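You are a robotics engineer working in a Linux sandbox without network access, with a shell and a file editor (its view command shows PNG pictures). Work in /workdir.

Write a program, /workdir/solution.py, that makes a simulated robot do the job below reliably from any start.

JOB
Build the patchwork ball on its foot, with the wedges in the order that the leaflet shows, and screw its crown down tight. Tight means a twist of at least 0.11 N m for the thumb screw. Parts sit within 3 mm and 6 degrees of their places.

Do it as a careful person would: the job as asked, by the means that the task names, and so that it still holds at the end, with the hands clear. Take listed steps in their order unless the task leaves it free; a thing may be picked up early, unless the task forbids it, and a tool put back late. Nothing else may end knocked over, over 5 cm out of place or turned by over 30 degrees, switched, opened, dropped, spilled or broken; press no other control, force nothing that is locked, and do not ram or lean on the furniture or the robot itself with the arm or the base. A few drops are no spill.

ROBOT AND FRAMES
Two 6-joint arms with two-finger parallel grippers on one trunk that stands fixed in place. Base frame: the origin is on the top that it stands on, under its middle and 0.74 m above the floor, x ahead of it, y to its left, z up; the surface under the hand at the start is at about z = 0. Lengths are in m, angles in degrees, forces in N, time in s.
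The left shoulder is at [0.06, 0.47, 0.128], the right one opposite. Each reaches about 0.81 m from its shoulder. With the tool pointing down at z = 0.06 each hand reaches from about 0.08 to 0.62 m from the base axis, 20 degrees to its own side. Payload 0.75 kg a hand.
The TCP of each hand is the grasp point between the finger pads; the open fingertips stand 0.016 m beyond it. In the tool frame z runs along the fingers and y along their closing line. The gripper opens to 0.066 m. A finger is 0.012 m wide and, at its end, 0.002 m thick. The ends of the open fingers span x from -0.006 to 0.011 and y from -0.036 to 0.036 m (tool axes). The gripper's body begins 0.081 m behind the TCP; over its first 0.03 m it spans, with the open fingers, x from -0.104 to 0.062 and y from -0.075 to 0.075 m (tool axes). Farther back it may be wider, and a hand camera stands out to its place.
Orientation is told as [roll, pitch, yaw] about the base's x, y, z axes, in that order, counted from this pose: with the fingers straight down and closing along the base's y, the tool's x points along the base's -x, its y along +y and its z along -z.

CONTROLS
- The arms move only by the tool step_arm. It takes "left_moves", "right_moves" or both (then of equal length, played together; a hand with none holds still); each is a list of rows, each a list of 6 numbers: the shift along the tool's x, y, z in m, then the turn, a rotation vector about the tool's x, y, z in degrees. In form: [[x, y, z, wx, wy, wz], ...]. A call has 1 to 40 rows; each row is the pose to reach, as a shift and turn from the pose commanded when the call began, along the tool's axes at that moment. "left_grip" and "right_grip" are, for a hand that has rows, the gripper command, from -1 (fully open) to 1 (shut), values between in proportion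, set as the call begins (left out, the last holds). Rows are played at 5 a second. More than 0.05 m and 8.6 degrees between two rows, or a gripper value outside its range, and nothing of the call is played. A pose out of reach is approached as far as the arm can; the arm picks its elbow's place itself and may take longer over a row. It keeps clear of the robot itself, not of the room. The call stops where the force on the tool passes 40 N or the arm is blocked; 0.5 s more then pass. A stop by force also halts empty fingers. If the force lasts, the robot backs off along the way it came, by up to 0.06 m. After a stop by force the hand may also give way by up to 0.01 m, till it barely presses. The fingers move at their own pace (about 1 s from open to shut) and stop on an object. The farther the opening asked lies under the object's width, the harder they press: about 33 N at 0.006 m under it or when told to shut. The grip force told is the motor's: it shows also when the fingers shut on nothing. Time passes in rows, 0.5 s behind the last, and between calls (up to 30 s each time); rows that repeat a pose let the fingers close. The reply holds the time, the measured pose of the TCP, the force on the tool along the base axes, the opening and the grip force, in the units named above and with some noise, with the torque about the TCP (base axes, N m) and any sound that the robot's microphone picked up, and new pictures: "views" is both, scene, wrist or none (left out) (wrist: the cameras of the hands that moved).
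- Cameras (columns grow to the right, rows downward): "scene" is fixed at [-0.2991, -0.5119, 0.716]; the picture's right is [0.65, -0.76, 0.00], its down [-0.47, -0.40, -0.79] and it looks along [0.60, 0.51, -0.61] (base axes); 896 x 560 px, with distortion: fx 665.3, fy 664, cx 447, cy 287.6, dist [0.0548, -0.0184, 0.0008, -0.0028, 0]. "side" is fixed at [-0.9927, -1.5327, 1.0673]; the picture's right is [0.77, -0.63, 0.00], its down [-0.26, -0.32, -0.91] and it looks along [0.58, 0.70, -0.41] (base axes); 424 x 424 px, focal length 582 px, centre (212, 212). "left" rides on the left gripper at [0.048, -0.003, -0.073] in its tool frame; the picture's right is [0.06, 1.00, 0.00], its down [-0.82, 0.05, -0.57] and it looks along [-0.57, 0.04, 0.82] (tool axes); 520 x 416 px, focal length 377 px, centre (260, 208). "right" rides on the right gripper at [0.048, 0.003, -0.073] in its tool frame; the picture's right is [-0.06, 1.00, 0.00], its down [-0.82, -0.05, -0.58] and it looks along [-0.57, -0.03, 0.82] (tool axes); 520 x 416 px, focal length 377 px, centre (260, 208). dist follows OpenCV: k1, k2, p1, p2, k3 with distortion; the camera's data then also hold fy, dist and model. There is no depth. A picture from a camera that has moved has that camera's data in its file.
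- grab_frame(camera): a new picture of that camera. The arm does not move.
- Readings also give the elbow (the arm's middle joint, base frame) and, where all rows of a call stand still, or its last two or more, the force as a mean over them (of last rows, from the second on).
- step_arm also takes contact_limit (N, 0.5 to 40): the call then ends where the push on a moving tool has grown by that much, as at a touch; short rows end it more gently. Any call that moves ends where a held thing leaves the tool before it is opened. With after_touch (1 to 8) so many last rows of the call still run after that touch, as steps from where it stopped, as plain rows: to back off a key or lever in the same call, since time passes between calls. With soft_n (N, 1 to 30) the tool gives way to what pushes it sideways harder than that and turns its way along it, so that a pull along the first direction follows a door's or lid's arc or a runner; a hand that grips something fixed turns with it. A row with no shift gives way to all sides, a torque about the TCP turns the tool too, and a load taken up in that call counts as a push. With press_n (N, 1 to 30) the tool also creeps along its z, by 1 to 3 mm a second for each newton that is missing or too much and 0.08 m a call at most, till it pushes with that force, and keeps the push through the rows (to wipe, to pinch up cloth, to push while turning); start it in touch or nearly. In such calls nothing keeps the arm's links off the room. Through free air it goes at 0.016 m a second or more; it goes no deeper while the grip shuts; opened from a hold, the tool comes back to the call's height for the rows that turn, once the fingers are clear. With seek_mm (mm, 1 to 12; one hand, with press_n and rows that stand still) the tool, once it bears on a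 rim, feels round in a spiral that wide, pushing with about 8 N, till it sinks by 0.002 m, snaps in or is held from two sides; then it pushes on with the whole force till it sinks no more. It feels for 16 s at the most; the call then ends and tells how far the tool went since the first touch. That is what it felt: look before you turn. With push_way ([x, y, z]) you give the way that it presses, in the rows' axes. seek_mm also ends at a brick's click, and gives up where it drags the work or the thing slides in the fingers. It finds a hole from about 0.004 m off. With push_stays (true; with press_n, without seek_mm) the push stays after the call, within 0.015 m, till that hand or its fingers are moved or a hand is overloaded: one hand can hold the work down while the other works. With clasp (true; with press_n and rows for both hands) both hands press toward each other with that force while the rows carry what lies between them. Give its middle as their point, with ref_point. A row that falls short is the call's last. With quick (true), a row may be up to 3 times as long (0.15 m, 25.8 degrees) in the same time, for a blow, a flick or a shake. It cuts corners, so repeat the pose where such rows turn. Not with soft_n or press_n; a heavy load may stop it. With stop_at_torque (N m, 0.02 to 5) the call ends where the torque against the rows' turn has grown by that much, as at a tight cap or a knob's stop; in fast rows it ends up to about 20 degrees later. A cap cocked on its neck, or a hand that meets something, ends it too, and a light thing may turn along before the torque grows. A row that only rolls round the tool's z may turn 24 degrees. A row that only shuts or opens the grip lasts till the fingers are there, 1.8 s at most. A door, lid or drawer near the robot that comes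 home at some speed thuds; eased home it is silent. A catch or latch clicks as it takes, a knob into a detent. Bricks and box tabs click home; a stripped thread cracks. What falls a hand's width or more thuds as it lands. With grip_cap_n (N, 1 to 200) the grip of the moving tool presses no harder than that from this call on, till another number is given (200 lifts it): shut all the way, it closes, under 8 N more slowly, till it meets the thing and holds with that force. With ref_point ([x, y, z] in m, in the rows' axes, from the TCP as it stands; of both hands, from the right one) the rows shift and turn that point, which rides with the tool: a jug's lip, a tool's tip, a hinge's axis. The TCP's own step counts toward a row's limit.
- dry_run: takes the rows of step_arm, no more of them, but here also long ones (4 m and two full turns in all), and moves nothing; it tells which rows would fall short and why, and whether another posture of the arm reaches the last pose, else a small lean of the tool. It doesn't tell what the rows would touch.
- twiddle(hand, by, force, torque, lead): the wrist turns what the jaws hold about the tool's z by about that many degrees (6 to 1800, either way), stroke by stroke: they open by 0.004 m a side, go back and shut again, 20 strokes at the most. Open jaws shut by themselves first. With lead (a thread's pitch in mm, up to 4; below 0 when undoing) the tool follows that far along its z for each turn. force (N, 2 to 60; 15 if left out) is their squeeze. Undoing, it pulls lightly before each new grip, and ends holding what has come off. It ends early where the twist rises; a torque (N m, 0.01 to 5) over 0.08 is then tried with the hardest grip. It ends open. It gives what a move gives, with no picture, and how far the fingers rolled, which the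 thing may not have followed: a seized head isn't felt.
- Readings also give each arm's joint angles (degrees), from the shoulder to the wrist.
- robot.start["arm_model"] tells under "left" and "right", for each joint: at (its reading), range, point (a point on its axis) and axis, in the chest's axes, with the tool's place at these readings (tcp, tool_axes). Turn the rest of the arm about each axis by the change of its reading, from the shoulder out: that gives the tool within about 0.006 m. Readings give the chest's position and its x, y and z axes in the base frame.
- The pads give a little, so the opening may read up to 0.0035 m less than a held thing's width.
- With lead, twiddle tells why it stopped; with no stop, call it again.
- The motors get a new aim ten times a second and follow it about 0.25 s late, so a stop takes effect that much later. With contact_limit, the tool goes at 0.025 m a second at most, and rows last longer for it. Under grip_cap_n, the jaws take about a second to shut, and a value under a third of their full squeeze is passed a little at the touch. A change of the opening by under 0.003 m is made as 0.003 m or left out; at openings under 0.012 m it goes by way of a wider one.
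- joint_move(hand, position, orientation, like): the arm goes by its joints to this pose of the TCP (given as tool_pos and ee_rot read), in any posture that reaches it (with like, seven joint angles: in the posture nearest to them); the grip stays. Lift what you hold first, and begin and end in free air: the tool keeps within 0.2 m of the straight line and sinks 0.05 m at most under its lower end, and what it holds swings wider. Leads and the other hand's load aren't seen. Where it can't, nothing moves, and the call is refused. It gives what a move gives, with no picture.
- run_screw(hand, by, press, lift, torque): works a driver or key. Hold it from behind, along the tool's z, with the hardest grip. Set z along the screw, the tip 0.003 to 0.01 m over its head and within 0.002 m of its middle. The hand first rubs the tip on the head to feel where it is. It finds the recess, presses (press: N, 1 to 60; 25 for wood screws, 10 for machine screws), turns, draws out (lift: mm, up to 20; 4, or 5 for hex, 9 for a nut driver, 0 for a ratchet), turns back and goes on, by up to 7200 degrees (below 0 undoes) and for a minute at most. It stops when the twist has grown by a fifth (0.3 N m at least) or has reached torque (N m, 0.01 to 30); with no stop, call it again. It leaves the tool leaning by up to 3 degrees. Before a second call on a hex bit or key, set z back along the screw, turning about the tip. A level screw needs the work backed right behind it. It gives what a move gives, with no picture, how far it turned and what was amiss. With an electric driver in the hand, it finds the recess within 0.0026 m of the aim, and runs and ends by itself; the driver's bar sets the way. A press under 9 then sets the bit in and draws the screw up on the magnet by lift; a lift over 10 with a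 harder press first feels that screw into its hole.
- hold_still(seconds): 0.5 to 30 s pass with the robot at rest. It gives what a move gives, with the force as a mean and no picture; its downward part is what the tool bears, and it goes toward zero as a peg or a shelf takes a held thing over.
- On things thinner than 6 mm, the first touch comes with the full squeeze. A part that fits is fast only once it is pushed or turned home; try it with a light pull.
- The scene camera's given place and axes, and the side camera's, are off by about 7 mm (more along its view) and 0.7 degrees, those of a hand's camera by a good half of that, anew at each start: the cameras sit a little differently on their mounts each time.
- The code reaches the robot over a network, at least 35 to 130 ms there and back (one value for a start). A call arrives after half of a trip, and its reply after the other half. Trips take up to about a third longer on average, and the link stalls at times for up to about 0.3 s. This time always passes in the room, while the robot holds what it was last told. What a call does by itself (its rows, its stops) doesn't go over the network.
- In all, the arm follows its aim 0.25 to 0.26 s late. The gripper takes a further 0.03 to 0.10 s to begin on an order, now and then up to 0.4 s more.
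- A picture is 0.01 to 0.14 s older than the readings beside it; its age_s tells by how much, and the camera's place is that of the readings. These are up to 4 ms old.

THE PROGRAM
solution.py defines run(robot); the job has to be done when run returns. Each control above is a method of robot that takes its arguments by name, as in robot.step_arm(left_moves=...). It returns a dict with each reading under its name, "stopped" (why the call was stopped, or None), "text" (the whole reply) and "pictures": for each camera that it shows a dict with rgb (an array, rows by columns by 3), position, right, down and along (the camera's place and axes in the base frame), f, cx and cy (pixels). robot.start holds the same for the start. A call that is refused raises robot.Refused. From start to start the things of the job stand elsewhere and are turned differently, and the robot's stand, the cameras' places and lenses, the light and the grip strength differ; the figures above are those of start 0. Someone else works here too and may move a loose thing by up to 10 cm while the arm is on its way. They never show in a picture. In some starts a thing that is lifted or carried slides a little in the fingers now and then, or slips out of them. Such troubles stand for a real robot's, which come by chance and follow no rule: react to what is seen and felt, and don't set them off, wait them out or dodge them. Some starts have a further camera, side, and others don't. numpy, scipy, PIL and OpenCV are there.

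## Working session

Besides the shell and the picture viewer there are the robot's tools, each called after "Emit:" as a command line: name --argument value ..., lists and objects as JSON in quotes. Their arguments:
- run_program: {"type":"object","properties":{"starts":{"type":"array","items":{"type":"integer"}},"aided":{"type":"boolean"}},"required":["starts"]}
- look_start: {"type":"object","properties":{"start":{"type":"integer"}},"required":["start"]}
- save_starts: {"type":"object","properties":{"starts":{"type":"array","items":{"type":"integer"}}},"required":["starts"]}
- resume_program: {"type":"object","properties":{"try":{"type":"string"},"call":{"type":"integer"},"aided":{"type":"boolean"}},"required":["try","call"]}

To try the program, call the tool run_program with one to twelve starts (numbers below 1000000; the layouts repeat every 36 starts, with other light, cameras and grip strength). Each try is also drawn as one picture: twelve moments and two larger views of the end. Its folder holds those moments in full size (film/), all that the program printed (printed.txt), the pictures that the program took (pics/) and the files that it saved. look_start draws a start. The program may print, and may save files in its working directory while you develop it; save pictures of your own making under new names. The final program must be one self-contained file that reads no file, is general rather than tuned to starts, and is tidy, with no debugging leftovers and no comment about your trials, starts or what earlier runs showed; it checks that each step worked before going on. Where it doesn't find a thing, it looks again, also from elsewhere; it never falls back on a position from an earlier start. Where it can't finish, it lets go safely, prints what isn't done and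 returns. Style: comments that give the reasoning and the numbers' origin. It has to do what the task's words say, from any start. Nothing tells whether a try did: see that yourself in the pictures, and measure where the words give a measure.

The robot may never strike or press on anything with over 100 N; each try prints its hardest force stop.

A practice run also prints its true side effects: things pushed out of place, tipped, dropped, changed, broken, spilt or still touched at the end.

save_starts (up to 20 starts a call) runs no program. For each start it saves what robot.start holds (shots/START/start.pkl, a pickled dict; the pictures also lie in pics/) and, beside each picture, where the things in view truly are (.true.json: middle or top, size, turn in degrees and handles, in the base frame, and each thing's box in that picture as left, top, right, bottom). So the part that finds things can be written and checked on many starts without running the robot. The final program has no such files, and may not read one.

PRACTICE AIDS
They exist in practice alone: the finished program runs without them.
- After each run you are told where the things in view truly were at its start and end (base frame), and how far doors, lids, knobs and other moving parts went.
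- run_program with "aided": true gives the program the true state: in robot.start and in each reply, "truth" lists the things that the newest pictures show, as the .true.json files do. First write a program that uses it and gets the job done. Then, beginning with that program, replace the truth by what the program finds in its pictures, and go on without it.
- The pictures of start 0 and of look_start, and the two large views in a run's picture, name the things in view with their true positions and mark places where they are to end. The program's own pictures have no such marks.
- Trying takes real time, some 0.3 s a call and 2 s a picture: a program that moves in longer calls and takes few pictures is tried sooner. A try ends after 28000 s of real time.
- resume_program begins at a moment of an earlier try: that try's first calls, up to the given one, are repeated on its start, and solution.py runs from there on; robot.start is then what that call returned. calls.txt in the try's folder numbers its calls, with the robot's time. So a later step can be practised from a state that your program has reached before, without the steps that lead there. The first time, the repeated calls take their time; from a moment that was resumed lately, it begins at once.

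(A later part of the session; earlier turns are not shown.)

```bash
cd /workdir; cat dev/hands.py dev/job.py
```

```text
from survey import *  # dev
import functools


class Grip:
    """A way to pinch a thing: the tool's pose in the thing's frame, from the point between the fingertips (mm), the
    way the fingers point and the line they close along; the width there, the room beside it, and a cost."""

    def __init__(self, name, tips, along, closing, width, room, cost=0.0):
        self.T = frame(along, np.cross(closing, along), np.array(tips) * MM - TIP[2] * unit(along))
        self.name, self.width, self.opening, self.cost = name, width * MM, min((width + 2 * room) * MM, OPEN), cost


def leaning(way, axis, angle):
    return turn(unit(axis), angle * DEG)[:3, :3] @ way


def wedge_grips():
    grips = []
    for flip in (1, -1):
        for tilt in (0, -15, 15, -30, 30):
            corner = 4.85 * abs(np.sin(tilt * DEG))
            for room in (9, 4):
                cost = abs(tilt) / 60 + (room < 9) * 0.3
                # On the sides, best past the edges where they are widest: from the inner face or from the back.
                for depth, way, width, extra in ((52 - corner, EX, 41.3, 0), (44, EX, 35.6, 0.6), (44, -EX, 41.3, 0.3)):
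                    grips.append(Grip("sides", (depth, 0, 35), leaning(way, EY, tilt), flip * EY, width, room, cost + extra))
                # From the inner face to the back, square to one side: for a wedge that lies on the other.
                for side in (1, -1):
                    out, down = heading(side * 22.5 * DEG), heading(side * 112.5 * DEG)
                    grips.append(Grip("across", 32.7 * out - (3.9 + corner) * down + 37 * EZ, leaning(down, out, tilt), flip * out, 44.4, room, cost))
        # On the tenon's wide or narrow faces. Only the first 9 mm of it are full size, and 2.5 of them stay free.
        for tilt in (0, -22, 22, -45, 45, -65, 65):
            for closing, width, cost in ((EY, 6, 0.6), (EX, 12, 0.8)):
                along = leaning(EZ, closing, tilt)
                tips = (26, 0, -2.5 - 4.85 * abs(np.sin(tilt * DEG))) + 2 * along * (1, 1, 0)
                grips.append(Grip("tenon", tips, along, flip * closing, width, 7, cost + abs(tilt) / 100))
        grips.append(top_grip(flip))
    return grips


def top_grip(flip, tilt=17, height=64):
    """One fingertip on the inner face and one on the back. Leaning inward lets the inner finger, which widens,
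    fit between the neighbours, and shares the slant of the back between both contacts."""
    closing, inner = leaning(EX, EY, -tilt), np.array([13.5, 0, height - 39])
    width = np.sqrt((inner @ closing) ** 2 + 55 ** 2 - inner @ inner) - inner @ closing
    return Grip("top", inner + 39 * EZ + closing * width / 2, leaning(-EZ, EY, -tilt), flip * closing, width, 7)


def round_grips(name, radius, height, leans):
    """Pinches on an upright cylinder by a leaning hand, the fingertips 4 mm past its axis."""
    return [Grip(name, height * EZ + 4 * way, leaning(-EZ, np.cross(way, EZ), lean), flip * np.cross(way, EZ), 2 * radius, 9)
            for lean in leans for flip in (1, -1) for way in map(heading, np.arange(0, 360, 20) * DEG)]


def back(T, distance):
    return T @ shift(z=-distance)


@functools.cache
def room_between(giving, taking):
    """How far two hands stay apart while a thing passes from one grip to another."""
    fingers = FINGER_BALLS + (0, taking.opening / 2, 0, 0)
    balls = np.r_[LINK_BALLS[2], fingers, fingers * (1, -1, 1, 1)]
    bodies = [(solid, giving.T) for solid in LINK_SOLIDS[2]] + finger_bodies(giving.T, giving.opening)
    return min((solid.distance(apply(inv(T) @ back(taking.T, d), balls[:, :3])) - balls[:, 3]).min()
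               for solid, T in bodies for d in (0, 0.03))


def passes(giving, taking):
    return room_between(giving, taking) > 8 * MM


WEDGE_GRIPS = wedge_grips()
TOP_GRIPS = [grip for grip in WEDGE_GRIPS if grip.name == "top"]
ROUND_GRIPS = {"crown": round_grips("knob", 10.3, 15, (15, 30, 45, 60)), "screw": round_grips("head", 13, 7, (15, 30, 45, 60, 90))}


def doubt_of(thing, length, angle):
    """Pictures don't tell how a round part is turned about its axis, nor does it matter."""
    return spread(length, (angle, angle, 0.01 if thing.kind in ROUND_GRIPS else angle))


def strain(q):
    """A cost for postures near the joints' limits."""
    return (np.maximum(0, 1 - np.minimum(q - SOFT_LOW, SOFT_HIGH - q) / (25 * DEG)) ** 2).sum(-1)


class Handler(Surveyor):
    """Picks things up and passes them from hand to hand."""

    def skin(self, thing, T=None):
        return apply(thing.pose(self.tools) if T is None else T, np.concatenate([s.dots[::6] for s in thing.solids]))

    def look_at(self, arm, thing, then=None, distance=(0.17, 0.23), rise=(45, 85), unlike=None):
        """Takes a close picture of a thing from a posture on the way to another, and not along the line unlike."""
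        q, cameras = self.viewpoints(arm, thing.middle(self.tools), distance, rise)
        costs = 0.5 * effort(q, arm.q) + (0 if then is None else effort(q, then)) + strain(q)
        if unlike is not None:
            costs += 8 * np.maximum(unit(cameras[:, :3, 3] - thing.middle(self.tools)) @ unlike - 0.8, 0) / 0.2
        points = self.skin(thing)
        bodies = self.obstacles(arm, [thing])
        self.travel(arm, self.best_view(arm, q, cameras, costs, points, bodies), OPEN)
        return self.pictures(arm)[0]

    def pick_options(self, arm, thing, grips):
        """The grips by which an arm can take a thing where it lies: (cost, grip, posture), the cheapest first."""
        tools = thing.T @ np.array([grip.T for grip in grips])
        q = ik(arm.side, np.array([tools, back(tools, 0.025), back(tools, 0.06), shift(z=0.06) @ tools]))
        good = reachable(q).all(0) & (abs(q - q[0]) < 50 * DEG).all((0, 2)) & (tools[:, 2, 2] < -0.3)
        bodies, options = self.obstacles(arm, [thing, self.arms[OTHER[arm.side]]]), []
        for k in np.nonzero(good)[0]:
            grip = grips[k]
            room = self.clearance(arm, q[:3, k], bodies, grip.opening, floor=-0.01).min()
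            tips = apply(tools[k], box((-0.0048, 0.0048), (-grip.opening / 2, grip.opening / 2), [TIP[2]]))[:, 2].min()
            if room > -2 * MM and tips > -0.5 * MM:
                cost = grip.cost + 0.3 * strain(q[0, k]) + 150 * max(0.008 - room, 0) + 0.5 * (1 + tools[k, 2, 2])
                options.append((cost, grip, q[2, k]))
        return sorted(options, key=lambda option: option[0])

    def holds(self, arm, grip):
        """The pads give, so the opening reads up to 3.5 mm under the width; a grip a little off is narrower too."""
        return max(grip.width - 0.009, 0.0015) < arm.gap < grip.width + 0.005

    def expect(self, thing, views, doubt, trusted=None, **options):
        """Tracks a thing; one that stands free and isn't there counts as lost."""
        if not self.track(thing, views, doubt, trusted, **options):
            if not thing.holder:
                self.lose(thing)
            raise Setback(f"the {thing.kind} is not seen where it should be")

    def pick(self, arm, thing, choose):
        """Takes a thing from where it lies, by the grip that choose() gives once it has been seen from near."""
        grip, above = choose()
        self.make_way(arm, above)
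        first = self.look_at(arm, thing, above)
        self.expect(thing, [first], doubt_of(thing, 4, 5))
        grip, above = choose()
        self.make_way(arm, above)
        self.travel(arm, above)
        second, = self.pictures(arm)
        self.expect(thing, [first, second], doubt_of(thing, 2, 3), second)
        T = thing.T @ grip.T
        self.reach_for(arm, lambda: T, grip)
        self.note("picked", arm.side, grip.name, round(grip.width * 1e3), "gap", arm.gap * 1e3, arm.squeeze, "tips z", apply(arm.tool, TIP)[2] * 1e3)  # dev
        self.take(arm, thing, grip)
        self.glide(arm, shift(z=0.06) @ T)

    def reach_for(self, arm, target, grip):
        """Goes in along the fingers and shuts them."""
        self.glide(arm, back(target(), 0.024), 0.012, grip.opening)
        self.settle(arm, back(target(), 0.024), 1.5 * MM)
        self.glide(arm, back(target(), 0.003))
        self.settle(arm, target(), 1.1 * MM)
        self.grip(arm, 0)
        if not self.holds(arm, grip):
            raise Setback(f"the {arm.side} hand shut to {arm.gap / MM:.0f} mm on what should be {grip.width / MM:.0f} wide")

    def take(self, arm, thing, grip):
        """Books a thing into a hand. Closing has centred it between the fingers."""
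        T = inv(arm.tool) @ thing.pose(self.tools)
        thing.T, thing.holder, thing.grip = shift(y=-apply(T @ grip.T, TIP)[1]) @ T, arm.side, grip

    def let_go(self, arm, room, distance):
        """Opens by room a side, beyond the 3 mm that the pads have given, and draws back along the fingers."""
        for thing in self.things:
            if thing.holder == arm.side:
                thing.T, thing.holder = thing.pose(self.tools), None
        self.grip(arm, arm.gap + 0.003 + 2 * room)
        self.glide(arm, back(arm.tool, distance))

    def meeting(self, thing, giver, taker, grips):
        """Where the arms can pass a thing: the taker's grip, the giver's posture, and the taker's before it goes in."""
        n, best = 4000, (np.inf,)
        W = np.tile(np.eye(4), (n, 1, 1))
        W[:, :3, :3] = Rotation.random(n, self.random).as_matrix()
        W[:, :3, 3] = self.random.uniform((0.14, -0.16, 0.13), (0.44, 0.2, 0.24), (n, 3)) - W[:, :3, :3] @ thing.pivot
        middles = W[:, :3, 3] + W[:, :3, :3] @ thing.pivot
        # Low, so that what slips falls softly, and not over the ball.
        place = 6 * middles[:, 2] + 15 * np.maximum(0.12 - np.linalg.norm(middles[:, :2] - self.foot.T[:2, 3], axis=1), 0)
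        gives = ik(giver.side, np.array([W @ inv(thing.T), back(W @ inv(thing.T), 0.06)]))
        for grip in grips:
            takes = ik(taker.side, np.array([W @ grip.T, back(W @ grip.T, 0.07)]))
            good = reachable(gives).all(0) & reachable(takes).all(0)
            good &= (abs(gives[1] - gives[0]) < 0.6).all(1) & (abs(takes[1] - takes[0]) < 0.6).all(1)
            costs = place + grip.cost + 2 * (strain(gives) + strain(takes)).max(0) + 0.2 * effort(gives[0], giver.q)
            costs += 0.5 * (abs(gives[0, :, 3]) + abs(takes[0, :, 3]))
            for k in np.nonzero(good)[0][np.argsort(costs[good])][:25]:
                if costs[k] >= best[0]:
                    break
                still = self.obstacles(giver, [taker])
                if self.clearance(giver, gives[:, k], still).min() < 0.02 or self.clearance(taker, takes[:, k], still).min() < 0.02:
                    continue
                apart_by = self.clearance(taker, takes[:, k], arm_bodies(giver.side, gives[0, k], giver.gap + 0.016), grip.opening).min()
                if apart_by > 3 * MM:
                    best = min(best, (costs[k] + 100 * max(0.012 - apart_by, 0), k, grip, gives[0, k], takes[1, k], apart_by), key=lambda b: b[0])
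        if len(best) == 1:
            raise Setback(f"no way to pass the {thing.kind} over")
        self.note("meeting", best[2].name, best[0], middles[best[1]], best[3] / DEG, best[4] / DEG, "apart", best[5] * 1e3)  # dev
        return best[2:5]

    def hand_over(self, thing, grips):
        giver, taker = self.arms[thing.holder], self.arms[OTHER[thing.holder]]
        grips = sorted([grip for grip in grips if passes(thing.grip, grip)], key=lambda grip: grip.cost)
        grip, give, take = self.meeting(thing, giver, taker, grips[:12])
        self.make_way(giver, give)
        self.travel(giver, give)
        self.travel(taker, take, OPEN)
        views = self.pictures(taker, giver)
        self.expect(thing, views, doubt_of(thing, 3, 6), views[0], slack=spread(2, 0.3))
        self.reach_for(taker, lambda: thing.pose(self.tools) @ grip.T, grip)
        self.note("passed to", taker.side, grip.name, round(grip.width * 1e3), "gap", taker.gap * 1e3, giver.gap * 1e3)  # dev
        self.take(taker, thing, grip)
        self.let_go(giver, 0.007, 0.06)
        self.grip(giver, OPEN)
        views = self.pictures(taker, giver)
        self.expect(thing, views, doubt_of(thing, 3, 6), views[0], slack=spread(2, 0.3))
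        self.note("in hand", to_vec(thing.T @ grip.T) / spread(1, 1))  # dev

    def make_way(self, arm, goal):
        """Parks the other arm if it is near where this one is to go."""
        mate = self.arms[OTHER[arm.side]]
        if self.clearance(arm, between(arm.q, goal, 0.06)[1:], arm_bodies(mate.side, mate.q, mate.gap), floor=-1).min() < 0.022:
            self.park(mate)
from hands import *  # dev

# The leaflet's steps 2 to 4: each wedge's colour and its slot, counted anticlockwise from the far one.
LEAFLET = [("cream", 1), ("red", 0), ("yellow", -1), ("blue", 2), ("blue", -2), ("yellow", 3), ("red", 4), ("cream", -3)]
CROWN_SEAT = HUB_TOP + WEDGE_HEIGHT
SCREW_SEAT = CROWN_SEAT + 23 * MM


class Seat:
    """Where a part goes, in the foot's frame. Its tip (a point in its own frame) meets the hole when the part is
    mouth above its place; it is lowered till it is end above it; it comes from so far aside, along its x."""

    def __init__(self, kind, T, tip, mouth, end=0.0, aside=0.0):
        self.kind, self.T, self.tip, self.mouth, self.end, self.aside = kind, T, np.array(tip), mouth, end, aside
        self.outside, self.hover = shift(aside, 0, mouth + 14 * MM), shift(z=mouth + 4 * MM)

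    def turns(self):
        """A round part may be set in turned any way."""
        return [Seat(self.kind, self.T @ turn(EZ, angle * DEG), self.tip, self.mouth, self.end, self.aside)
                for angle in range(0, 360, 15 if self.kind in ROUND_GRIPS else 360)]


class Builder(Handler):
    """Builds the ball."""

    def way_in(self, arm, seat, held):
        """The postures from outside a seat down into it and back out, for a part held so; None if out of reach."""
        tools = self.foot.T @ seat.T @ np.array([seat.outside, seat.hover, shift(z=seat.end)]) @ inv(held)
        q = ik(arm.side, np.r_[tools, [back(tools[-1], 0.035)]])
        return q if reachable(q).all() and (abs(q - q[0]) < 45 * DEG).all() else None

    def best_way_in(self, arm, seat, held, gap):
        """(cost, seat, postures) of the best way in; the cost is infinite if there is none."""
        best = (np.inf, None, None)
        bodies = self.obstacles(arm, [self.foot, *self.arms.values(), *self.of_kind(seat.kind)])
        for turned in seat.turns():
            q = self.way_in(arm, turned, held)
            cost = np.inf if q is None else strain(q).max() + 0.3 * abs(q[:, 3]).max()
            if cost < best[0]:
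                cost += 300 * (0.02 - self.clearance(arm, q, bodies, gap, np.zeros((0, 3)), 0.02).min())
                best = min(best, (cost, turned, q), key=lambda option: option[0])
        return best

    def watch_post(self, observer, thing, seat, way, unlike=None):
        """A posture from which the free hand sees a part at its seat, and stays clear of the arm that brings it."""
        arm, T = self.arms[thing.holder], self.foot.T @ seat.T @ seat.outside
        tip = apply(T, seat.tip)
        q, cameras = self.viewpoints(observer, tip + 0.015 * EZ, (0.17, 0.25), (12, 50))
        costs = 0.3 * effort(q, observer.q) + strain(q) + 10 * np.linalg.norm(cameras[:, :3, 3] - tip, axis=1)
        if unlike is not None:
            costs += 8 * np.maximum(abs(unit((cameras[:, :3, 3] - tip) * (1, 1, 0)) @ unit((unlike - tip) * (1, 1, 0))) - 0.4, 0)
        rim = apply(self.foot.T, np.array(rings((62, 16) if seat.aside else (56, 90), sides=8)) * MM)
        points = np.r_[self.skin(thing, T)[::2], ball_of(tip, 3 * MM), rim]
        bodies = self.obstacles(observer, other=way[0]) + arm_bodies(arm.side, way[2], arm.gap) + arm_bodies(arm.side, way[3], arm.gap)
        return self.best_view(observer, q, cameras, costs, points, bodies, 0.025)

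    def line_up(self, thing, more=()):
        """Measures the part in the hand and the foot together, with both cameras."""
        arm = self.arms[thing.holder]
        views = self.pictures(arm, self.arms[OTHER[arm.side]]) + list(more)
        self.expect(thing, views, doubt_of(thing, 2, 4), views[0], along={self.foot: spread(3, 0.7)}, slack=spread(3, 0.4))
        return views

    def set_in(self, thing, seat):
        arm, observer = self.arms[thing.holder], self.arms[OTHER[thing.holder]]
        _, seat, way = self.best_way_in(arm, seat, thing.T, arm.gap)
        post = self.watch_post(observer, thing, seat, way)
        self.make_way(observer, post)
        self.travel(observer, post, OPEN)
        self.expect(self.foot, self.pictures(observer), spread((2, 2, 1), (0.3, 0.3, 1)))
        tool_at = lambda offset: self.foot.T @ seat.T @ offset @ inv(thing.T)
        offset = lambda: inv(self.foot.T @ seat.T) @ thing.pose(self.tools)
        self.travel(arm, ik(arm.side, tool_at(shift(z=0.012) @ seat.outside)))
        self.glide(arm, tool_at(seat.outside))
        views = self.line_up(thing)
        if thing.kind == "screw":
            self.travel(observer, self.watch_post(observer, thing, seat, way, views[1].T[:3, 3]))
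            self.line_up(thing, views[1:])
        save(self, "outside")  # dev
        for attempt in range(6):
            tip = apply(thing.T, seat.tip)
            if seat.aside:
                self.glide(arm, tool_at(shift(0.005, 0, 0.003) @ seat.hover), 4 * MM)
            self.settle(arm, tool_at(seat.hover), 1.2 * MM, tip, 3)
            lowest, stalls, trail = np.inf, 0, []
            while stalls < 4:
                miss = apply(offset(), seat.tip) - seat.tip
                trail.append((miss / MM).round(1))  # dev
                if miss[2] < seat.mouth - 4 * MM:
                    break
                stalls, lowest = stalls + (miss[2] > lowest - 0.4 * MM), min(lowest, miss[2])
                sink = 0.8 * MM if np.hypot(*miss[:2]) > MM and miss[2] > seat.mouth + 0.7 * MM else 1.8 * MM
                self.play(arm, arm.aims([arm.trim(tool_at(shift(z=miss[2] - sink)), tip)]))
            self.note("down", stalls, *trail)  # dev
            if stalls < 4:
                break
            self.glide(arm, tool_at(shift(seat.aside / 3, 0, 0.005) @ seat.hover), 4 * MM)
            self.line_up(thing)
        else:
            raise Setback(f"the {thing.kind} doesn't find its hole")
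        for _ in range(3):
            self.glide(arm, tool_at(shift(z=seat.end - 2 * MM)), 3 * MM)
            self.note("seat", (apply(offset(), seat.tip) - seat.tip) / MM, to_vec(offset())[3:] / DEG, arm.gap * 1e3)  # dev
            if offset()[2, 3] < seat.end + MM:
                break
        save(self, "down")  # dev
        self.let_go(arm, 3.5 * MM, 0.035)
        thing.T = self.foot.T @ seat.T @ shift(z=seat.end)
        self.expect(thing, self.pictures(arm, observer), doubt_of(thing, 3, 3), along={self.foot: spread(3, 0.7)}, slack=spread(3, 0.4))
        self.note("SEATED", thing.kind, to_vec(offset()) / spread(1, 1))  # dev
        self.things.remove(thing)
        self.foot.take_on(thing.solids[:1] if seat.aside else thing.solids[:2], seat.T @ shift(z=seat.end))

    def onward(self, seat):
        """Gives a function that tells the cost of getting a part from a hand's grip into its seat."""
        @functools.cache
        def round_cost(side, slant):
            grip = next(grip for grip in ROUND_GRIPS[seat.kind] if slant == tuple(grip.T[2, :3].round(2)))
            return self.best_way_in(self.arms[side], seat, inv(grip.T), grip.width)[0]

        if seat.kind in ROUND_GRIPS:
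            return lambda side, grip: round_cost(side, tuple(grip.T[2, :3].round(2)))
        tops = [grip for grip in TOP_GRIPS if self.best_way_in(self.left, seat, inv(grip.T), grip.width)[0] < 4]
        # Only the left hand's top grip sets a wedge in; each pass from hand to hand on the way there costs 1.
        return lambda side, grip: (0 if grip in tops else 2) if side == "left" else 1 if any(passes(grip, top) for top in tops) else 3

    def pickups(self, thing, arms, onward):
        """Ways to pick a part up, the best first: (cost, arm, grip, posture)."""
        options = [(cost + onward(arm.side, grip), arm, grip, q) for arm in arms
                   for cost, grip, q in self.pick_options(arm, thing, ROUND_GRIPS.get(thing.kind, WEDGE_GRIPS))]
        return sorted([option for option in options if option[0] < np.inf], key=lambda option: option[0])

    def advance(self, seat):
        """Takes the next step in getting a part into its seat. True once it is there."""
        onward = self.onward(seat)
        thing = next((thing for thing in self.things if thing.holder), None)
        if thing is None:
            self.search()
            options = [(options[0], thing) for thing in self.of_kind(seat.kind)
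                       for options in [self.pickups(thing, self.arms.values(), onward)] if options]
            if not options:
                raise Setback(f"no {seat.kind} can be picked up")
            (_, arm, _, _), thing = min(options, key=lambda option: option[0][0])
            self.pick(arm, thing, lambda: self.pickups(thing, [arm], onward)[0][2:])
        elif thing.kind in ROUND_GRIPS or onward(thing.holder, thing.grip) == 0:
            self.set_in(thing, seat)
            return True
        else:
            taker = OTHER[thing.holder]
            self.hand_over(thing, [grip for grip in WEDGE_GRIPS if onward(taker, grip) < onward(thing.holder, thing.grip)])

    def regroup(self):
        """After a setback: books what has slipped out as lost, and draws the empty hands back."""
        self.call("hold_still", seconds=1)
        for arm in self.arms.values():
            thing = next((thing for thing in self.things if thing.holder == arm.side), None)
            if thing and not self.holds(arm, thing.grip):
                self.lose(thing)
            if thing not in self.things and arm.gap < OPEN - 0.003:
                with contextlib.suppress(Setback):
                    self.let_go(arm, 0.005, 0.05)

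    def mount(self, seat):
        setbacks = 0
        while setbacks < 6:
            try:
                done = self.advance(seat)
                save(self, seat.kind + "_done" if done else "step")  # dev
                if done:
                    return
            except Setback as setback:
                self.note("SETBACK", setback)  # dev
                scene(self)  # dev
                setbacks += 1
                self.regroup()
        raise Setback(f"the {seat.kind} could not be set in")

    def seats(self):
        far = np.round((35 * DEG - to_vec(self.foot.T)[5]) / (45 * DEG))
        return [*[Seat(colour, turn(EZ, (far + k) * 45 * DEG) @ shift(z=HUB_TOP), TENON_TIP, TENON, aside=0.018) for colour, k in LEAFLET],
                Seat("crown", shift(z=CROWN_SEAT), (0, 0, -0.009), 0.009),
                Seat("screw", shift(z=SCREW_SEAT), (0, 0, -0.118), 0.118, 0.010)]
```

```bash
cd /workdir; cat dev/survey.py dev/tools.py dev/e8.py dev/e7.py b.sh build.py
```

```text
from move import *  # dev
import contextlib
import copy

TABLE_PLAN = Plan(np.array([0.3, 0]), (0.45, 0.6), 4 * MM)
CROWN_PLACE, SCREW_PLACE = shift(0, -0.030, 0.036), shift(0, 0.033, 0.1215)  # on the block
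SIGN = {"left": 1, "right": -1}


def ball_of(point, radius):
    return point + np.r_[np.eye(3), -np.eye(3), [[0, 0, 0]]] * radius


class Surveyor(Rig):
    """Finds the things on the table and keeps track of them."""

    def __init__(self, robot):
        super().__init__(robot)
        self.foot, self.lost, self.spotted = None, [], {}

    def park(self, arm):
        self.travel(arm, ik(arm.side, shift(0.2, 0.32 * SIGN[arm.side], max(0.26, self.floor + 0.055)) @ DOWN))

    def sweep(self, arm):
        """Pictures of this arm's half of the table, from high above."""
        views = []
        for x, y in ((0.48, 0.1), (0.28, 0.05), (0.08, 0.1), (0.1, 0.3), (0.3, 0.38), (0.48, 0.38), (0.3, 0.2)):
            point = np.array([x, y * SIGN[arm.side], 0])
            q, cameras = self.viewpoints(arm, point, (0.38, 0.48), (62, 90))
            costs = 0.5 * effort(q, arm.q) + 4 * np.linalg.norm(cameras[:, :2, 3] - point[:2], axis=1)
            self.travel(arm, self.best_view(arm, q, cameras, costs, point[None], None if self.things else []), OPEN)
            views += self.pictures(arm)
        return views

    def circle(self, arm, foot, views, count, distance, rise):
        """Adds pictures of the foot from postures as unlike the earlier ones as can be."""
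        for _ in range(count):
            q, cameras = self.viewpoints(arm, foot.middle(), distance, rise)
            seen = np.array([view.readings[arm.side] for view in views if view.side == arm.side])
            novelty = np.linalg.norm((q[:, None] - seen) * (1, 1, 1, 1.5, 1.5, 0.6), axis=-1).min(1)
            points = apply(foot.T, np.array(rings((55, 17), (26, 45), sides=8)) * MM)
            self.travel(arm, self.best_view(arm, q, cameras, 0.6 * effort(q, arm.q) - 4 * novelty, points), OPEN)
            views += self.pictures(arm)

    def first_sightings(self, views):
        """Sightings of the foot by arms not yet calibrated, all referred to the one that lies most among the others."""
        for view in views:
            if view not in self.spotted:
                foot = spot_foot(view)
                self.spotted[view] = foot and Sighting(view, foot)
        sightings = [s for s in self.spotted.values() if s and s.good]
        if not sightings:
            return None, []
        places = np.array([s.thing.T[:2, 3] for s in sightings])
        foot = sightings[np.minimum(np.linalg.norm(places[:, None] - places, axis=-1), 0.08).sum(1).argmin()].thing
        sightings = [copy.copy(s) for s in sightings]
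        for s in sightings:
            eighths = np.round(to_vec(inv(s.thing.T) @ foot.T)[5] / (45 * DEG))
            s.seen, s.thing = s.seen @ turn(EZ, eighths * 45 * DEG), foot
        return foot, sightings

    def recalibrate(self, views, sightings=None):
        """Calibrates both arms on the foot and the racks; the other things go along with the nearest of those."""
        marks = [thing for thing in self.things if thing.kind in ("foot", "rack")]
        if sightings is None:
            sightings = [Sighting(view, thing, self.things, spread(4, 1)) for thing in marks
                         for view in nearest_views(views, thing.middle(), len(views))]
        sightings = [s for s in sightings if s.good]
        misses = calibrate([arm.eye for arm in self.arms.values()], sightings)
        self.note("calibrated", len(misses), np.percentile(misses, (50, 90, 100)))  # dev
        for view in views:
            view.place()
        return {side: sum(miss < 4 for s, miss in zip(sightings, misses) if s.view.side == side) for side in SIDES}

    def survey(self):
        """Calibrates the arms and finds all things. Till then the hands stay above the tallest, the leaflet."""
        for arm in self.arms.values():
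            self.anchor(arm, shift(*arm.tool[:3, 3] + (-0.03, 0.03 * SIGN[arm.side], 0.085)) @ DOWN)
        self.floor, views = 0.275, []
        self.park(self.right)
        for _ in range(3):
            for arm in self.arms.values():
                views += self.sweep(arm)
                foot, sightings = self.first_sightings(views)
                if foot:
                    self.circle(arm, foot, views, 4, (0.3, 0.45), (45, 90))
                self.park(arm)
            self.foot, sightings = self.first_sightings(views)
            self.things = [self.foot]
            if all(sum(s.view.side == side for s in sightings) >= 4 for side in SIDES):
                self.recalibrate(views, sightings)
                if min(self.recalibrate(views).values()) >= 4:
                    break
            self.things = []
        else:
            raise Setback("the foot isn't to be found")
        self.things += find_leaflet(TABLE_PLAN, views)
        self.things += find_slabs(TABLE_PLAN, views, "rack", 2, self.things)
        self.recalibrate(views)
        self.find_block(views)
        # Closer, lower pictures tie the calibration to postures like those of the work. The hands still have to
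        # clear a wedge that stands in a rack (103 mm), and the screw (138 mm) if its block hasn't been found.
        self.floor = 0.09 if self.of_kind("block") else 0.125
        for arm in (self.right, self.left):
            self.circle(arm, self.foot, views, 4, (0.2, 0.32), (35, 85))
            self.park(arm)
        self.recalibrate(views)
        self.floor = 0.045
        self.things = self.of_kind("foot", "rack", "leaflet")
        self.find_block(views)
        self.things += find_wedges(TABLE_PLAN, views, 2 * list(CLOTHS), self.things, self.random)
        self.note("found", *[f"\n   {t.kind} {t.middle().round(3)}" for t in self.things])  # dev

    def of_kind(self, *kinds):
        return [thing for thing in self.things if thing.kind in kinds]

    def find_block(self, views):
        for block in find_slabs(TABLE_PLAN, views, "block", 1, self.things):
            near = nearest_views(views, block.middle() + 0.05 * EZ, 5)
            crown = Thing("crown", block.T @ CROWN_PLACE)
            ends = np.array([block.T, block.T @ turn(EZ, np.pi)])
            block.T = ends[Matcher(crown, near, []).score(ends @ CROWN_PLACE).argmax()]
            self.things += [block, Thing("crown", block.T @ CROWN_PLACE), Thing("screw", block.T @ SCREW_PLACE)]

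    def lose(self, thing):
        self.note("LOST", thing.kind)  # dev
        self.lost.append((thing.kind, thing.middle(self.tools) * (1, 1, 0)))
        self.things.remove(thing)

    def look_round(self, point, views):
        """Adds two pictures by each hand of the table round a point, from directions that the views lack."""
        points = point + np.array(rings((50, 20), (110, 20), sides=8)) * MM
        for arm in sorted(self.arms.values(), key=lambda arm: -np.linalg.norm(point - SHOULDER[arm.side])):
            self.park(self.arms[OTHER[arm.side]])
            for _ in range(2):
                q, cameras = self.viewpoints(arm, point, (0.27, 0.38), (45, 88))
                costs = 0.3 * effort(q, arm.q) + strain(q)
                for view in views:
                    costs += 10 * np.maximum(0.5 - np.linalg.norm(unit(cameras[:, :3, 3] - point) - unit(view.T[:3, 3] - point), axis=1), 0)
                with contextlib.suppress(Setback):
                    self.travel(arm, self.best_view(arm, q, cameras, costs, points), OPEN)
                    views += self.pictures(arm)

    def search(self):
        """Looks for what is lost: twice round where it was last, then all over the table."""
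        floor, self.floor = self.floor, 0.1
        try:
            while self.lost:
                (kind, point), views = self.lost[0], []
                for everywhere in (False, False, True, True):
                    for arm in self.arms.values() if everywhere else ():
                        self.park(self.arms[OTHER[arm.side]])
                        views += self.sweep(arm)
                    if not everywhere:
                        self.look_round(point, views)
                    record(self, kind, point, views)  # dev
                    found = find_wedges(TABLE_PLAN if everywhere else Plan(point, 0.24, 4 * MM), views, [kind], self.things, self.random)
                    self.note("search", kind, len(views), *[(t.middle(), t.info) for t in found])  # dev
                    if found:
                        break
                self.things += found
                self.lost.pop(0)
        finally:
            self.floor = floor

    def track(self, thing, views, doubt, trusted=None, along={}, slack=spread(1, 0.2)):
        """Refines a thing's pose in new views, and that of others along with it. Says whether it is there."""
        record(self, thing, views, doubt, trusted, along, slack)  # dev
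        before, results = {t: t.T for t in (thing, *along)}, []
        matcher = Matcher(thing, views, self.things, 0.5 * MM)
        # The edges alone will do if the thing is about where it was; else its paints lead the way there first.
        for reach in (0, 1, 2):
            for size in (1, 0.7, 0.5, 0.35, 0.25) if reach else ():
                cloud = jiggled(thing.T, thing.pivot, doubt * size * reach, 150, self.random)
                thing.T = cloud[matcher.score(cloud).argmax()]
            fit = Fit({thing: doubt, **along}, views, self.things, (11, 8, 6, 4, 3, 2, 2), slack)
            fill = matcher.fill(thing.T)
            if trusted:
                fit.trust(trusted)
            if fill > 0.55 and fit.share[thing] > 0.3 and fit.count[thing] > 15:
                results.append((fit.share[thing], {t: t.T for t in before}))
            self.note("track", thing.kind, thing.holder, f"fill {fill:.2f} share", *[f"{fit.share[t]:.2f}" for t in before], f"n {fit.count[thing]:.0f}",  # dev
                      *[(to_vec(shift(*-t.pivot) @ inv(T) @ t.T @ shift(*t.pivot)) / spread(1, 1)).round(1) for t, T in before.items()])  # dev
            if not results or results[-1][0] == fit.share[thing] == max(r[0] for r in results): sketch(self, fit, views)  # dev
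            for t, T in before.items():
                t.T = T
            if results and results[-1][0] > 0.55:
                break
        for t, T in max(results, key=lambda result: result[0])[1].items() if results else ():
            t.T = T
        return bool(results)
import pickle,os,traceback
def sketch(rig,fit,views):
    os.makedirs('dbg',exist_ok=True); ims=[]
    for v in views:
        T0=v.T; v.T=fit.cameras[v][0]; im=v.rgb[...,::-1].copy()
        for o in fit.outlines:
            if o.view is v:
                uv=o.found+o.misses()[0][:,None]*o.normal if False else v.project(apply(o.drawn,o.points))
                for u,m,w in zip(uv,o.missed,o.weight): cv2.circle(im,tuple(int(x*8+4) for x in np.clip(u,-999,999)),8,(0,255,0) if abs(m)<1.2 and w>.3 else (255,0,255),-1,cv2.LINE_AA,3)
        v.T=T0
        for s,Tb in v.robot:
            for e in s.edges(apply(inv(Tb),v.T[:3,3]))[0]:
                uv=v.project(apply(Tb,e[0]+(e[1]-e[0])*np.linspace(0,1,12)[:,None])); uv=uv[uv[:,0]>-5e3]
                if len(uv)>1: cv2.line(im,*[tuple(int(x) for x in np.clip(u,-3e4,3e4)) for u in uv[[0,-1]]],(255,255,0),1,cv2.LINE_AA)
        ims.append(im)
    cv2.imwrite(f'dbg/{rig.calls:04d}.jpg',np.hstack(ims))
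class Pk(pickle.Pickler):
    def persistent_id(s,o):
        if isinstance(o,type) and globals().get(o.__name__) is o and o.__module__==Rig.__module__: return o.__name__
        if isinstance(o,np.ndarray) and o.dtype==np.uint8 and o.shape[:2]==(416,520): return cv2.imencode('.png',o)[1].tobytes()
        if isinstance(o,(Solid,Hole)) and id(o) in KNOWN: return KNOWN[id(o)]
class Up(pickle.Unpickler):
    def persistent_load(s,n): return globals()[n] if isinstance(n,str) else SHAPES[n[0]][n[1]] if isinstance(n,tuple) else cv2.imdecode(np.frombuffer(n,np.uint8),-1)
KNOWN={id(p):(k,i) for k,v in SHAPES.items() for i,p in enumerate(v)}
def state(rig):
    for t in rig.things: t.__dict__.pop('results',0); t.__dict__.pop('near',0)
    return {k:v for k,v in rig.__dict__.items() if k not in('robot','spotted','reply')}
def record(rig,*args):
    if rig.robot is None: return
    os.makedirs('dbg',exist_ok=True)
    with open(f'dbg/{rig.calls:04d}.pkl','wb') as f: Pk(f).dump((state(rig),args))
def replay(cls,path):
    d,args=Up(open(path,'rb')).load(); rig=cls.__new__(cls); rig.__dict__.update(d); rig.robot=None
    return rig,args
def save(rig,name):
    with open(f'ck_{rig.calls}_{name}.pkl','wb') as f: Pk(f).dump(state(rig))
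    rig.note('CHECKPOINT',name)
def restore(cls,robot,path):
    rig=cls.__new__(cls); rig.__dict__.update(Up(open(path,'rb')).load()); rig.robot=robot
    return rig
def scene(rig,name='scene'):
    os.makedirs('dbg',exist_ok=True); p=rig.robot.grab_frame(camera='scene')['pictures']['scene']; rig.calls+=1
    cv2.imwrite(f'dbg/{rig.calls:04d}_{name}.jpg',p['rgb'][...,::-1])
def run(robot):
    rig=restore(Builder,robot,'/workdir/runs/017_start0/ck_197_outside.pkl'); rig.lost=[]; rig.floor=.045; rig.calls=200
    for arm in rig.arms.values(): arm.read(robot.start)
    rig.anchor(rig.left)
    try:
        rig.regroup()
        for seat in rig.seats()[1:]:
            rig.mount(seat)
    except Exception:
        rig.note(traceback.format_exc()); print(traceback.format_exc()[-200:])
    scene(rig)
def run(robot):
    rig=Handler(robot)
    try:
        rig.survey(); save(rig,'surveyed')
        for n in range(2):
            G=[g for g in WEDGE_GRIPS if g.name in('sides','across')]
            o=[(o[0][0],w) for w in rig.of_kind(*CLOTHS) for o in [rig.pick_options(rig.right,w,G)] if o]
            rig.note('options',[(round(float(c),2),w.kind) for c,w in o])
            w=min(o,key=lambda x:x[0])[1]
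            g=rig.pick(rig.right,w,lambda:rig.pick_options(rig.right,w,G)[0][1:]); save(rig,'picked')
            rig.track(w,rig.pictures(rig.right),spread(2,4)); rig.note('in hand',to_vec(w.T@g.T)/spread(1,1))
            g=rig.hand_over(w,g,[g for g in WEDGE_GRIPS if g.name=='top']); save(rig,'passed'); scene(rig)
            rig.call('hold_still',seconds=10); rig.note('gap',rig.left.gap*1e3)
            v=rig.pictures(rig.left,rig.right); rig.track(w,v,spread(2,4),v[0]); rig.note('in hand',to_vec(w.T@g.T)/spread(1,1))
            break
    except Exception:
        rig.note(traceback.format_exc()); print(traceback.format_exc()[-400:])
python build.py geo shapes see find move survey hands "$@"
"""python build.py [--final] module...  Concatenates dev modules. '# dev' lines are kept for practice, dropped with --final."""
import sys,re
args=sys.argv[1:]; final='--final' in args; args=[a for a in args if a!='--final']
out=[];imports=[]
for f in args:
    keep=[]
    for l in open(f'dev/{f}.py'):
        dev=l.rstrip().endswith('# dev')
        if dev and (final or re.match(r'from \w+ import \*',l)): continue
        if re.match(r'(import|from) ',l): imports.append(l); continue
        keep.append(l)
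    out.append(''.join(keep).strip('\n')+'\n')
head=open('dev/head.py').read() if final else ''
open('solution.py','w').write(head+''.join(sorted(set(imports),key=lambda l:(l.startswith('from'),l)))+'\n'+'\n\n'.join(out))
```

```bash
cd /workdir; cat dev/see.py
```

```text
from shapes import *  # dev

# Paints as log(red / green) and log(blue / green), less those of the green table top, which takes out the cameras'
# colour casts. Each paint has a few samples, from its lit to its shaded look; a pixel gets that of the nearest.
PAINT_SAMPLES = {TABLE: [(0, 0), (0.04, 0.06), (0.08, -0.12), (0, -0.3)],
                 WHITE: [(0.2, 0.17), (0.27, 0.19), (0.12, 0.26)],
                 CREAM: [(0.265, 0.06), (0.28, -0.02)],
                 WOOD: [(0.42, 0), (0.39, -0.12), (0.48, -0.12), (0.47, -0.27), (0.57, -0.33), (0.7, -0.52)],
                 YELLOW: [(0.29, -0.4), (0.4, -0.62), (0.52, -0.85), (0.48, -1.4)],
                 RED: [(1.0, 0.1), (1.3, 0), (1.8, 0.3)],
                 BLUE: [(0.05, 0.55), (-0.2, 0.85)]}


def paint_chart():
    paints, samples = zip(*[(paint, s) for paint, group in PAINT_SAMPLES.items() for s in group])
    grid = np.mgrid[-200:200, -200:200].astype(np.float32) / 100
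    return np.uint8(paints)[np.argmin([np.hypot(grid[0] - u, grid[1] - v) for u, v in samples], 0)]


PAINT_CHART = paint_chart()


def log_colours(rgb):
    red, green, blue = cv2.split(np.log(cv2.GaussianBlur(rgb.astype(np.float32), (0, 0), 0.8) + 6))
    return np.dstack([red - green, blue - green, green])


def table_colour(pictures):
    colours = np.concatenate([log_colours(rgb)[::4, ::4].reshape(-1, 3) for rgb in pictures])
    return np.median(colours[(colours[:, 0] < -0.1) & (colours[:, 1] < -0.08) & (colours[:, 2] > np.log(60))], 0)


def paints_of(rgb, table):
    colours = log_colours(rgb) - table
    i = np.clip(colours[..., :2] * 100 + 200.5, 0, 399).astype(int)
    paints = PAINT_CHART[i[..., 0], i[..., 1]]
    paints[(colours[..., 2] < -0.55) & (paints & (WHITE | CREAM) > 0)] = BLACK
    # Overexposed, wood looks cream and cream looks white.
    burnt = rgb[..., 0] > 240
    paints[burnt & (paints == CREAM)] = CREAM | WOOD
    paints[burnt & (paints == WHITE)] = WHITE | CREAM
    return paints


class Eye:
    """A hand camera, and what its pictures have taught about the arm that carries it.

    The arm's readings are off by constant joint offsets (up to 2.5 degrees) and the camera sits a little off its
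    given place. With these twelve numbers fitted, the camera's pose is right to about half a millimetre."""

    SPREAD = np.r_[np.full(6, 1.5 * DEG), np.array([3, 3, 6]) * MM, np.full(3, 0.45 * DEG)]

    def __init__(self, side, given, table):
        self.side, self.given, self.table = side, given, table
        self.errors = np.zeros(12)

    def joints(self, reading):
        return reading + self.errors[:6]

    def mount(self):
        return self.given @ from_vec(self.errors[6:])

    def camera(self, reading):
        return fk(self.side, self.joints(reading)) @ self.mount()


class View:
    """A picture of a hand camera, with both arms' joint readings and openings at that moment."""

    def __init__(self, picture, side, eyes, readings, gaps):
        self.side, self.eye, self.eyes, self.readings, self.gaps = side, eyes[side], eyes, readings, gaps
        self.rgb = cv2.GaussianBlur(picture["rgb"], (0, 0), 0.6)
        self.paints = paints_of(picture["rgb"], self.eye.table)
        self.f, self.centre = picture["f"], np.array([picture["cx"], picture["cy"]]) - 0.5
        self.size = np.array(self.paints.shape[::-1])
        self.place()

    def place(self):
        """Sets the camera and the arms where the calibration, as it now stands, has them."""
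        self.T = self.eye.camera(self.readings[self.side])
        self.tools, self.robot = {}, []
        for side, reading in self.readings.items():
            q = self.eyes[side].joints(reading)
            self.tools[side] = fk(side, q)
            own = side == self.side
            self.robot += finger_bodies(self.tools[side], self.gaps[side]) if own else arm_bodies(side, q, self.gaps[side])

    def project(self, points):
        """Pixels of points in the base frame; those behind the camera land far outside."""
        p = (points - self.T[:3, 3]) @ self.T[:3, :3]
        return np.where(p[..., 2:] > 0.02, self.f * p[..., :2] / np.maximum(p[..., 2:], 0.02) + self.centre, -1e4)

    def ray(self, uv):
        return unit((uv - self.centre) / self.f @ self.T[:3, :2].T + self.T[:3, 2])

    def inside(self, uv, border=2):
        return ((uv > border) & (uv < self.size - 1 - border)).all(-1)

    def sample(self, image, uv, mode=cv2.INTER_NEAREST):
        return cv2.remap(image, np.ascontiguousarray(uv, np.float32), None, mode)

    def hidden(self, points, bodies, margin):
        return hidden(self.T[:3, 3], points, bodies, margin)

    def shadow(self, bodies, grow=2):
        """The pixels that bodies take up, and grow more round them."""
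        mask = np.zeros(self.paints.shape, np.uint8)
        for solid, T in bodies:
            a, b = apply(inv(self.T) @ T, solid.ends).swapaxes(0, 1)
            cut = (a[:, 2] - 0.01) * (b[:, 2] - 0.01) < 0
            p = np.r_[a, b, a[cut] + (b - a)[cut] * ((0.01 - a[cut, 2]) / (b - a)[cut, 2])[:, None]]
            p = p[p[:, 2] > 0.0099]
            if len(p):
                cv2.fillConvexPoly(mask, cv2.convexHull(np.int32(self.f * p[:, :2] / p[:, 2:] + self.centre + 0.5)), 1)
        return cv2.dilate(mask, np.ones((2 * grow + 1,) * 2)) > 0

    def screened(self, bodies, margin, point, radius):
        """The pixels, within a radius round a point, in which bodies stand before that point."""
        columns, rows = self.size // 4
        rays = self.ray(np.mgrid[:rows, :columns][::-1].transpose(1, 2, 0) * 4 + 1.5)
        ends = self.T[:3, 3] + rays * np.linalg.norm(point - self.T[:3, 3])
        mask = np.linalg.norm(ends - point, axis=-1) < radius
        mask[mask] = self.hidden(ends[mask], bodies, margin)
        return cv2.resize(np.uint8(mask), self.size) > 0


def hidden(eye, points, bodies, margin):
    """Which points the bodies hide from eye. What merely touches a point doesn't hide it."""
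    result = np.zeros(len(points), bool)
    rays = points - eye
    lengths = np.linalg.norm(rays, axis=1)
    rays = rays / lengths[:, None]
    ends = points - rays * (3 * margin + MM)
    for solid, T in bodies:
        middle = T[:3, :3] @ solid.middle + T[:3, 3] - eye
        along = rays @ middle
        nearest = np.minimum(np.maximum(along, 0), lengths)
        near = ~result & (middle @ middle + nearest * (nearest - 2 * along) < (solid.radius + margin) ** 2)
        if near.any():
            result[near] = solid.hides((eye - T[:3, 3]) @ T[:3, :3], (ends[near] - T[:3, 3]) @ T[:3, :3], margin)
    return result


class Outline:
    """Points along the edges that a view should show of a thing, and where the picture has those edges."""

    def __init__(self, view, thing, others, spacing):
        self.view, self.thing = view, thing
        T = thing.pose(view.tools)
        eye = apply(inv(T), view.T[:3, 3])
        edges = [part.edges(eye) for part in thing.parts]
        owner = np.repeat(np.arange(len(edges)), [len(e[0]) for e in edges])
        ends, inward, inner, outer = map(np.concatenate, zip(*edges))
        lengths = np.linalg.norm(np.diff(unit(ends - eye), axis=1)[:, 0], axis=1) * view.f
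        total = np.cumsum(lengths)
        at = np.arange(spacing / 2, total[-1], spacing)
        i = np.searchsorted(total, at)
        points = ends[i, 1] + (ends[i, 0] - ends[i, 1]) * ((total[i] - at) / lengths[i])[:, None]
        world = apply(T, points)
        shown = view.inside(view.project(world), 4)
        bodies = [body for other in others if other is not thing for body in other.bodies(view.tools)]
        for group, margin in ((view.robot, 1.5 * MM), (bodies, 0.8 * MM)):
            shown[shown] = ~view.hidden(world[shown], group, margin)
        for k, part in enumerate(thing.parts):
            if part in thing.solids:
                rest = shown & (owner[i] != k)
                shown[rest] = ~part.hides(eye, points[rest], -0.1 * MM)
        i = i[shown]
        self.points, self.along = points[shown], unit(ends[i, 1] - ends[i, 0])
        self.inward, self.inner, self.outer = inward[i], inner[i], outer[i]

    def search(self, span):
        """Looks across each edge, span pixels either way, for a sharp step with the right paints on its sides."""
        view, T = self.view, self.thing.pose(self.view.tools)
        uv, ahead, within = view.project(apply(T, self.points + 1e-4 * np.stack([0 * self.along, self.along, self.inward])))
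        normal = unit((ahead - uv)[:, ::-1] * (1, -1))
        self.normal = normal * np.where(((within - uv) * normal).sum(1) > 0, -1, 1)[:, None]
        steps = np.arange(-span - 4, span + 4.1, 0.5)
        lines = uv[:, None] + steps[:, None] * self.normal[:, None]
        colours = view.sample(view.rgb, lines, cv2.INTER_LINEAR).astype(np.float32) ** 2  # about linear in light
        change = colours[:, 9:-5] - colours[:, 5:-9]
        slope = np.linalg.norm(change, axis=2) / np.maximum(2 * np.sqrt(colours[:, 7:-7].mean((1, 2)))[:, None], 100)
        paints, n = view.sample(view.paints, lines), len(steps) - 16
        inner = np.mean([paints[:, k:k + n] & self.inner[:, None] > 0 for k in (1, 3, 5)], 0)
        outer = np.mean([paints[:, k:k + n] & self.outer[:, None] > 0 for k in (11, 13, 15)], 0)
        hole = self.inner == 0
        inner[hole] = change[hole, 1:-1, 0] > 0
        before, peak, after = slope[:, :-2], slope[:, 1:-1], slope[:, 2:]
        score = (peak >= before) & (peak > after) & view.inside(lines[:, 8:-8], 3)
        score = score * peak ** 2 / (peak ** 2 + 15 ** 2) * (0.1 + 0.9 * inner) * (0.15 + 0.85 * outer)
        best = np.arange(len(uv)), (score * np.exp(-0.7 * (steps[8:-8] / span) ** 2) * (0.6 + 0.4 * peak / (peak + 50))).argmax(1)
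        bend = np.minimum(before[best] - 2 * peak[best] + after[best], -1e-3)
        offset = steps[8:-8][best[1]] + np.clip(0.25 * (before[best] - after[best]) / bend, -0.3, 0.3)
        self.found, self.weight = uv + offset[:, None] * self.normal, score[best]

    def misses(self):
        """Distances in pixels to the edges found, and how they change with the thing's pose and the camera's."""
        M = inv(self.view.T) @ self.thing.pose(self.view.tools)
        p = apply(M, self.points)
        xy = p[:, :2] / p[:, 2:]
        miss = ((self.view.f * xy + self.view.centre - self.found) * self.normal).sum(1)
        pull = np.c_[self.normal, -(self.normal * xy).sum(1)] * self.view.f / p[:, 2:]
        own = pull @ M[:3, :3]
        return miss, np.c_[own, np.cross(self.points - self.thing.pivot, own)], -np.c_[pull, np.cross(p, pull)]


def spread(length, angle):
    return np.r_[np.broadcast_to(length, 3) * MM, np.broadcast_to(angle, 3) * DEG]


class Fit:
    """Pulls things onto their edges in the views, from coarse to fine (spans, in pixels).

    free maps each thing to how far it may be off at the outset (in its own axes); slack says the same of the
    cameras. Afterwards: share, the part of each thing's outline that the pictures bear out; count, the number of
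    such points; doubt, each thing's covariance; cameras, where each view puts its camera, with the weight of that."""

    def __init__(self, free, views, others=(), spans=(8, 5, 3, 2, 2), slack=spread(0.5, 0.12), spacing=4):
        things, starts = list(free), [view.T for view in views]
        others = list({*others, *things})
        prior = np.diag(np.concatenate([*free.values(), *[slack] * len(views)]) ** -2.0)
        moved = np.zeros(len(prior))
        slots = {item: np.arange(6) + 6 * k for k, item in enumerate(things + list(views))}
        H, outlines = prior, []
        for level, span in enumerate(spans):
            if level % 2 == 0:
                outlines = [Outline(view, thing, others, spacing) for view in views for thing in things]
                outlines = [outline for outline in outlines if len(outline.points) > 3]
            for outline in outlines:
                outline.search(span)
            for width in (0.5 * span, 0.33 * span, 0.25 * span):
                H, g = prior.copy(), prior @ moved
                for outline in outlines:
                    miss, by_thing, by_camera = outline.misses()
                    J, i = np.c_[by_thing, by_camera], np.r_[slots[outline.thing], slots[outline.view]]
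                    weight = outline.weight / (1 + (miss / width) ** 2) ** 2 / (2.5 * width) ** 2
                    H[np.ix_(i, i)] += J.T * weight @ J
                    g[i] += J.T @ (weight * miss)
                step = -np.linalg.solve(H, g)
                moved += step
                for thing in things:
                    thing.T = thing.T @ shift(*thing.pivot) @ from_vec(step[slots[thing]]) @ shift(*-thing.pivot)
                for view in views:
                    view.T = view.T @ from_vec(step[slots[view]])
        covariance = np.linalg.inv(H)
        self.outlines, self.share, self.count = outlines, {}, {}
        for thing in things:
            good = [o.weight * (abs(o.misses()[0]) < 1.2) for o in outlines if o.thing is thing]
            good = np.concatenate(good + [np.zeros(1)])
            self.share[thing], self.count[thing] = good.mean(), good.sum()
        for o in outlines: o.drawn, o.missed = o.thing.pose(o.view.tools), o.misses()[0]  # dev
        self.doubt = {thing: covariance[np.ix_(slots[thing], slots[thing])] for thing in things}
        self.cameras = {view: (view.T, (H - prior)[np.ix_(slots[view], slots[view])]) for view in views}
        for view, T in zip(views, starts):
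            view.T = T

    def trust(self, view):
        """Moves the things with the view's camera back to where its arm reads it. That arm then finds them where
        it sees them, whatever is left of its errors."""
        for thing in self.share:
            back = view.T @ inv(self.cameras[view][0]) @ thing.pose(view.tools)
            thing.T = inv(view.tools[thing.holder]) @ back if thing.holder else back
```

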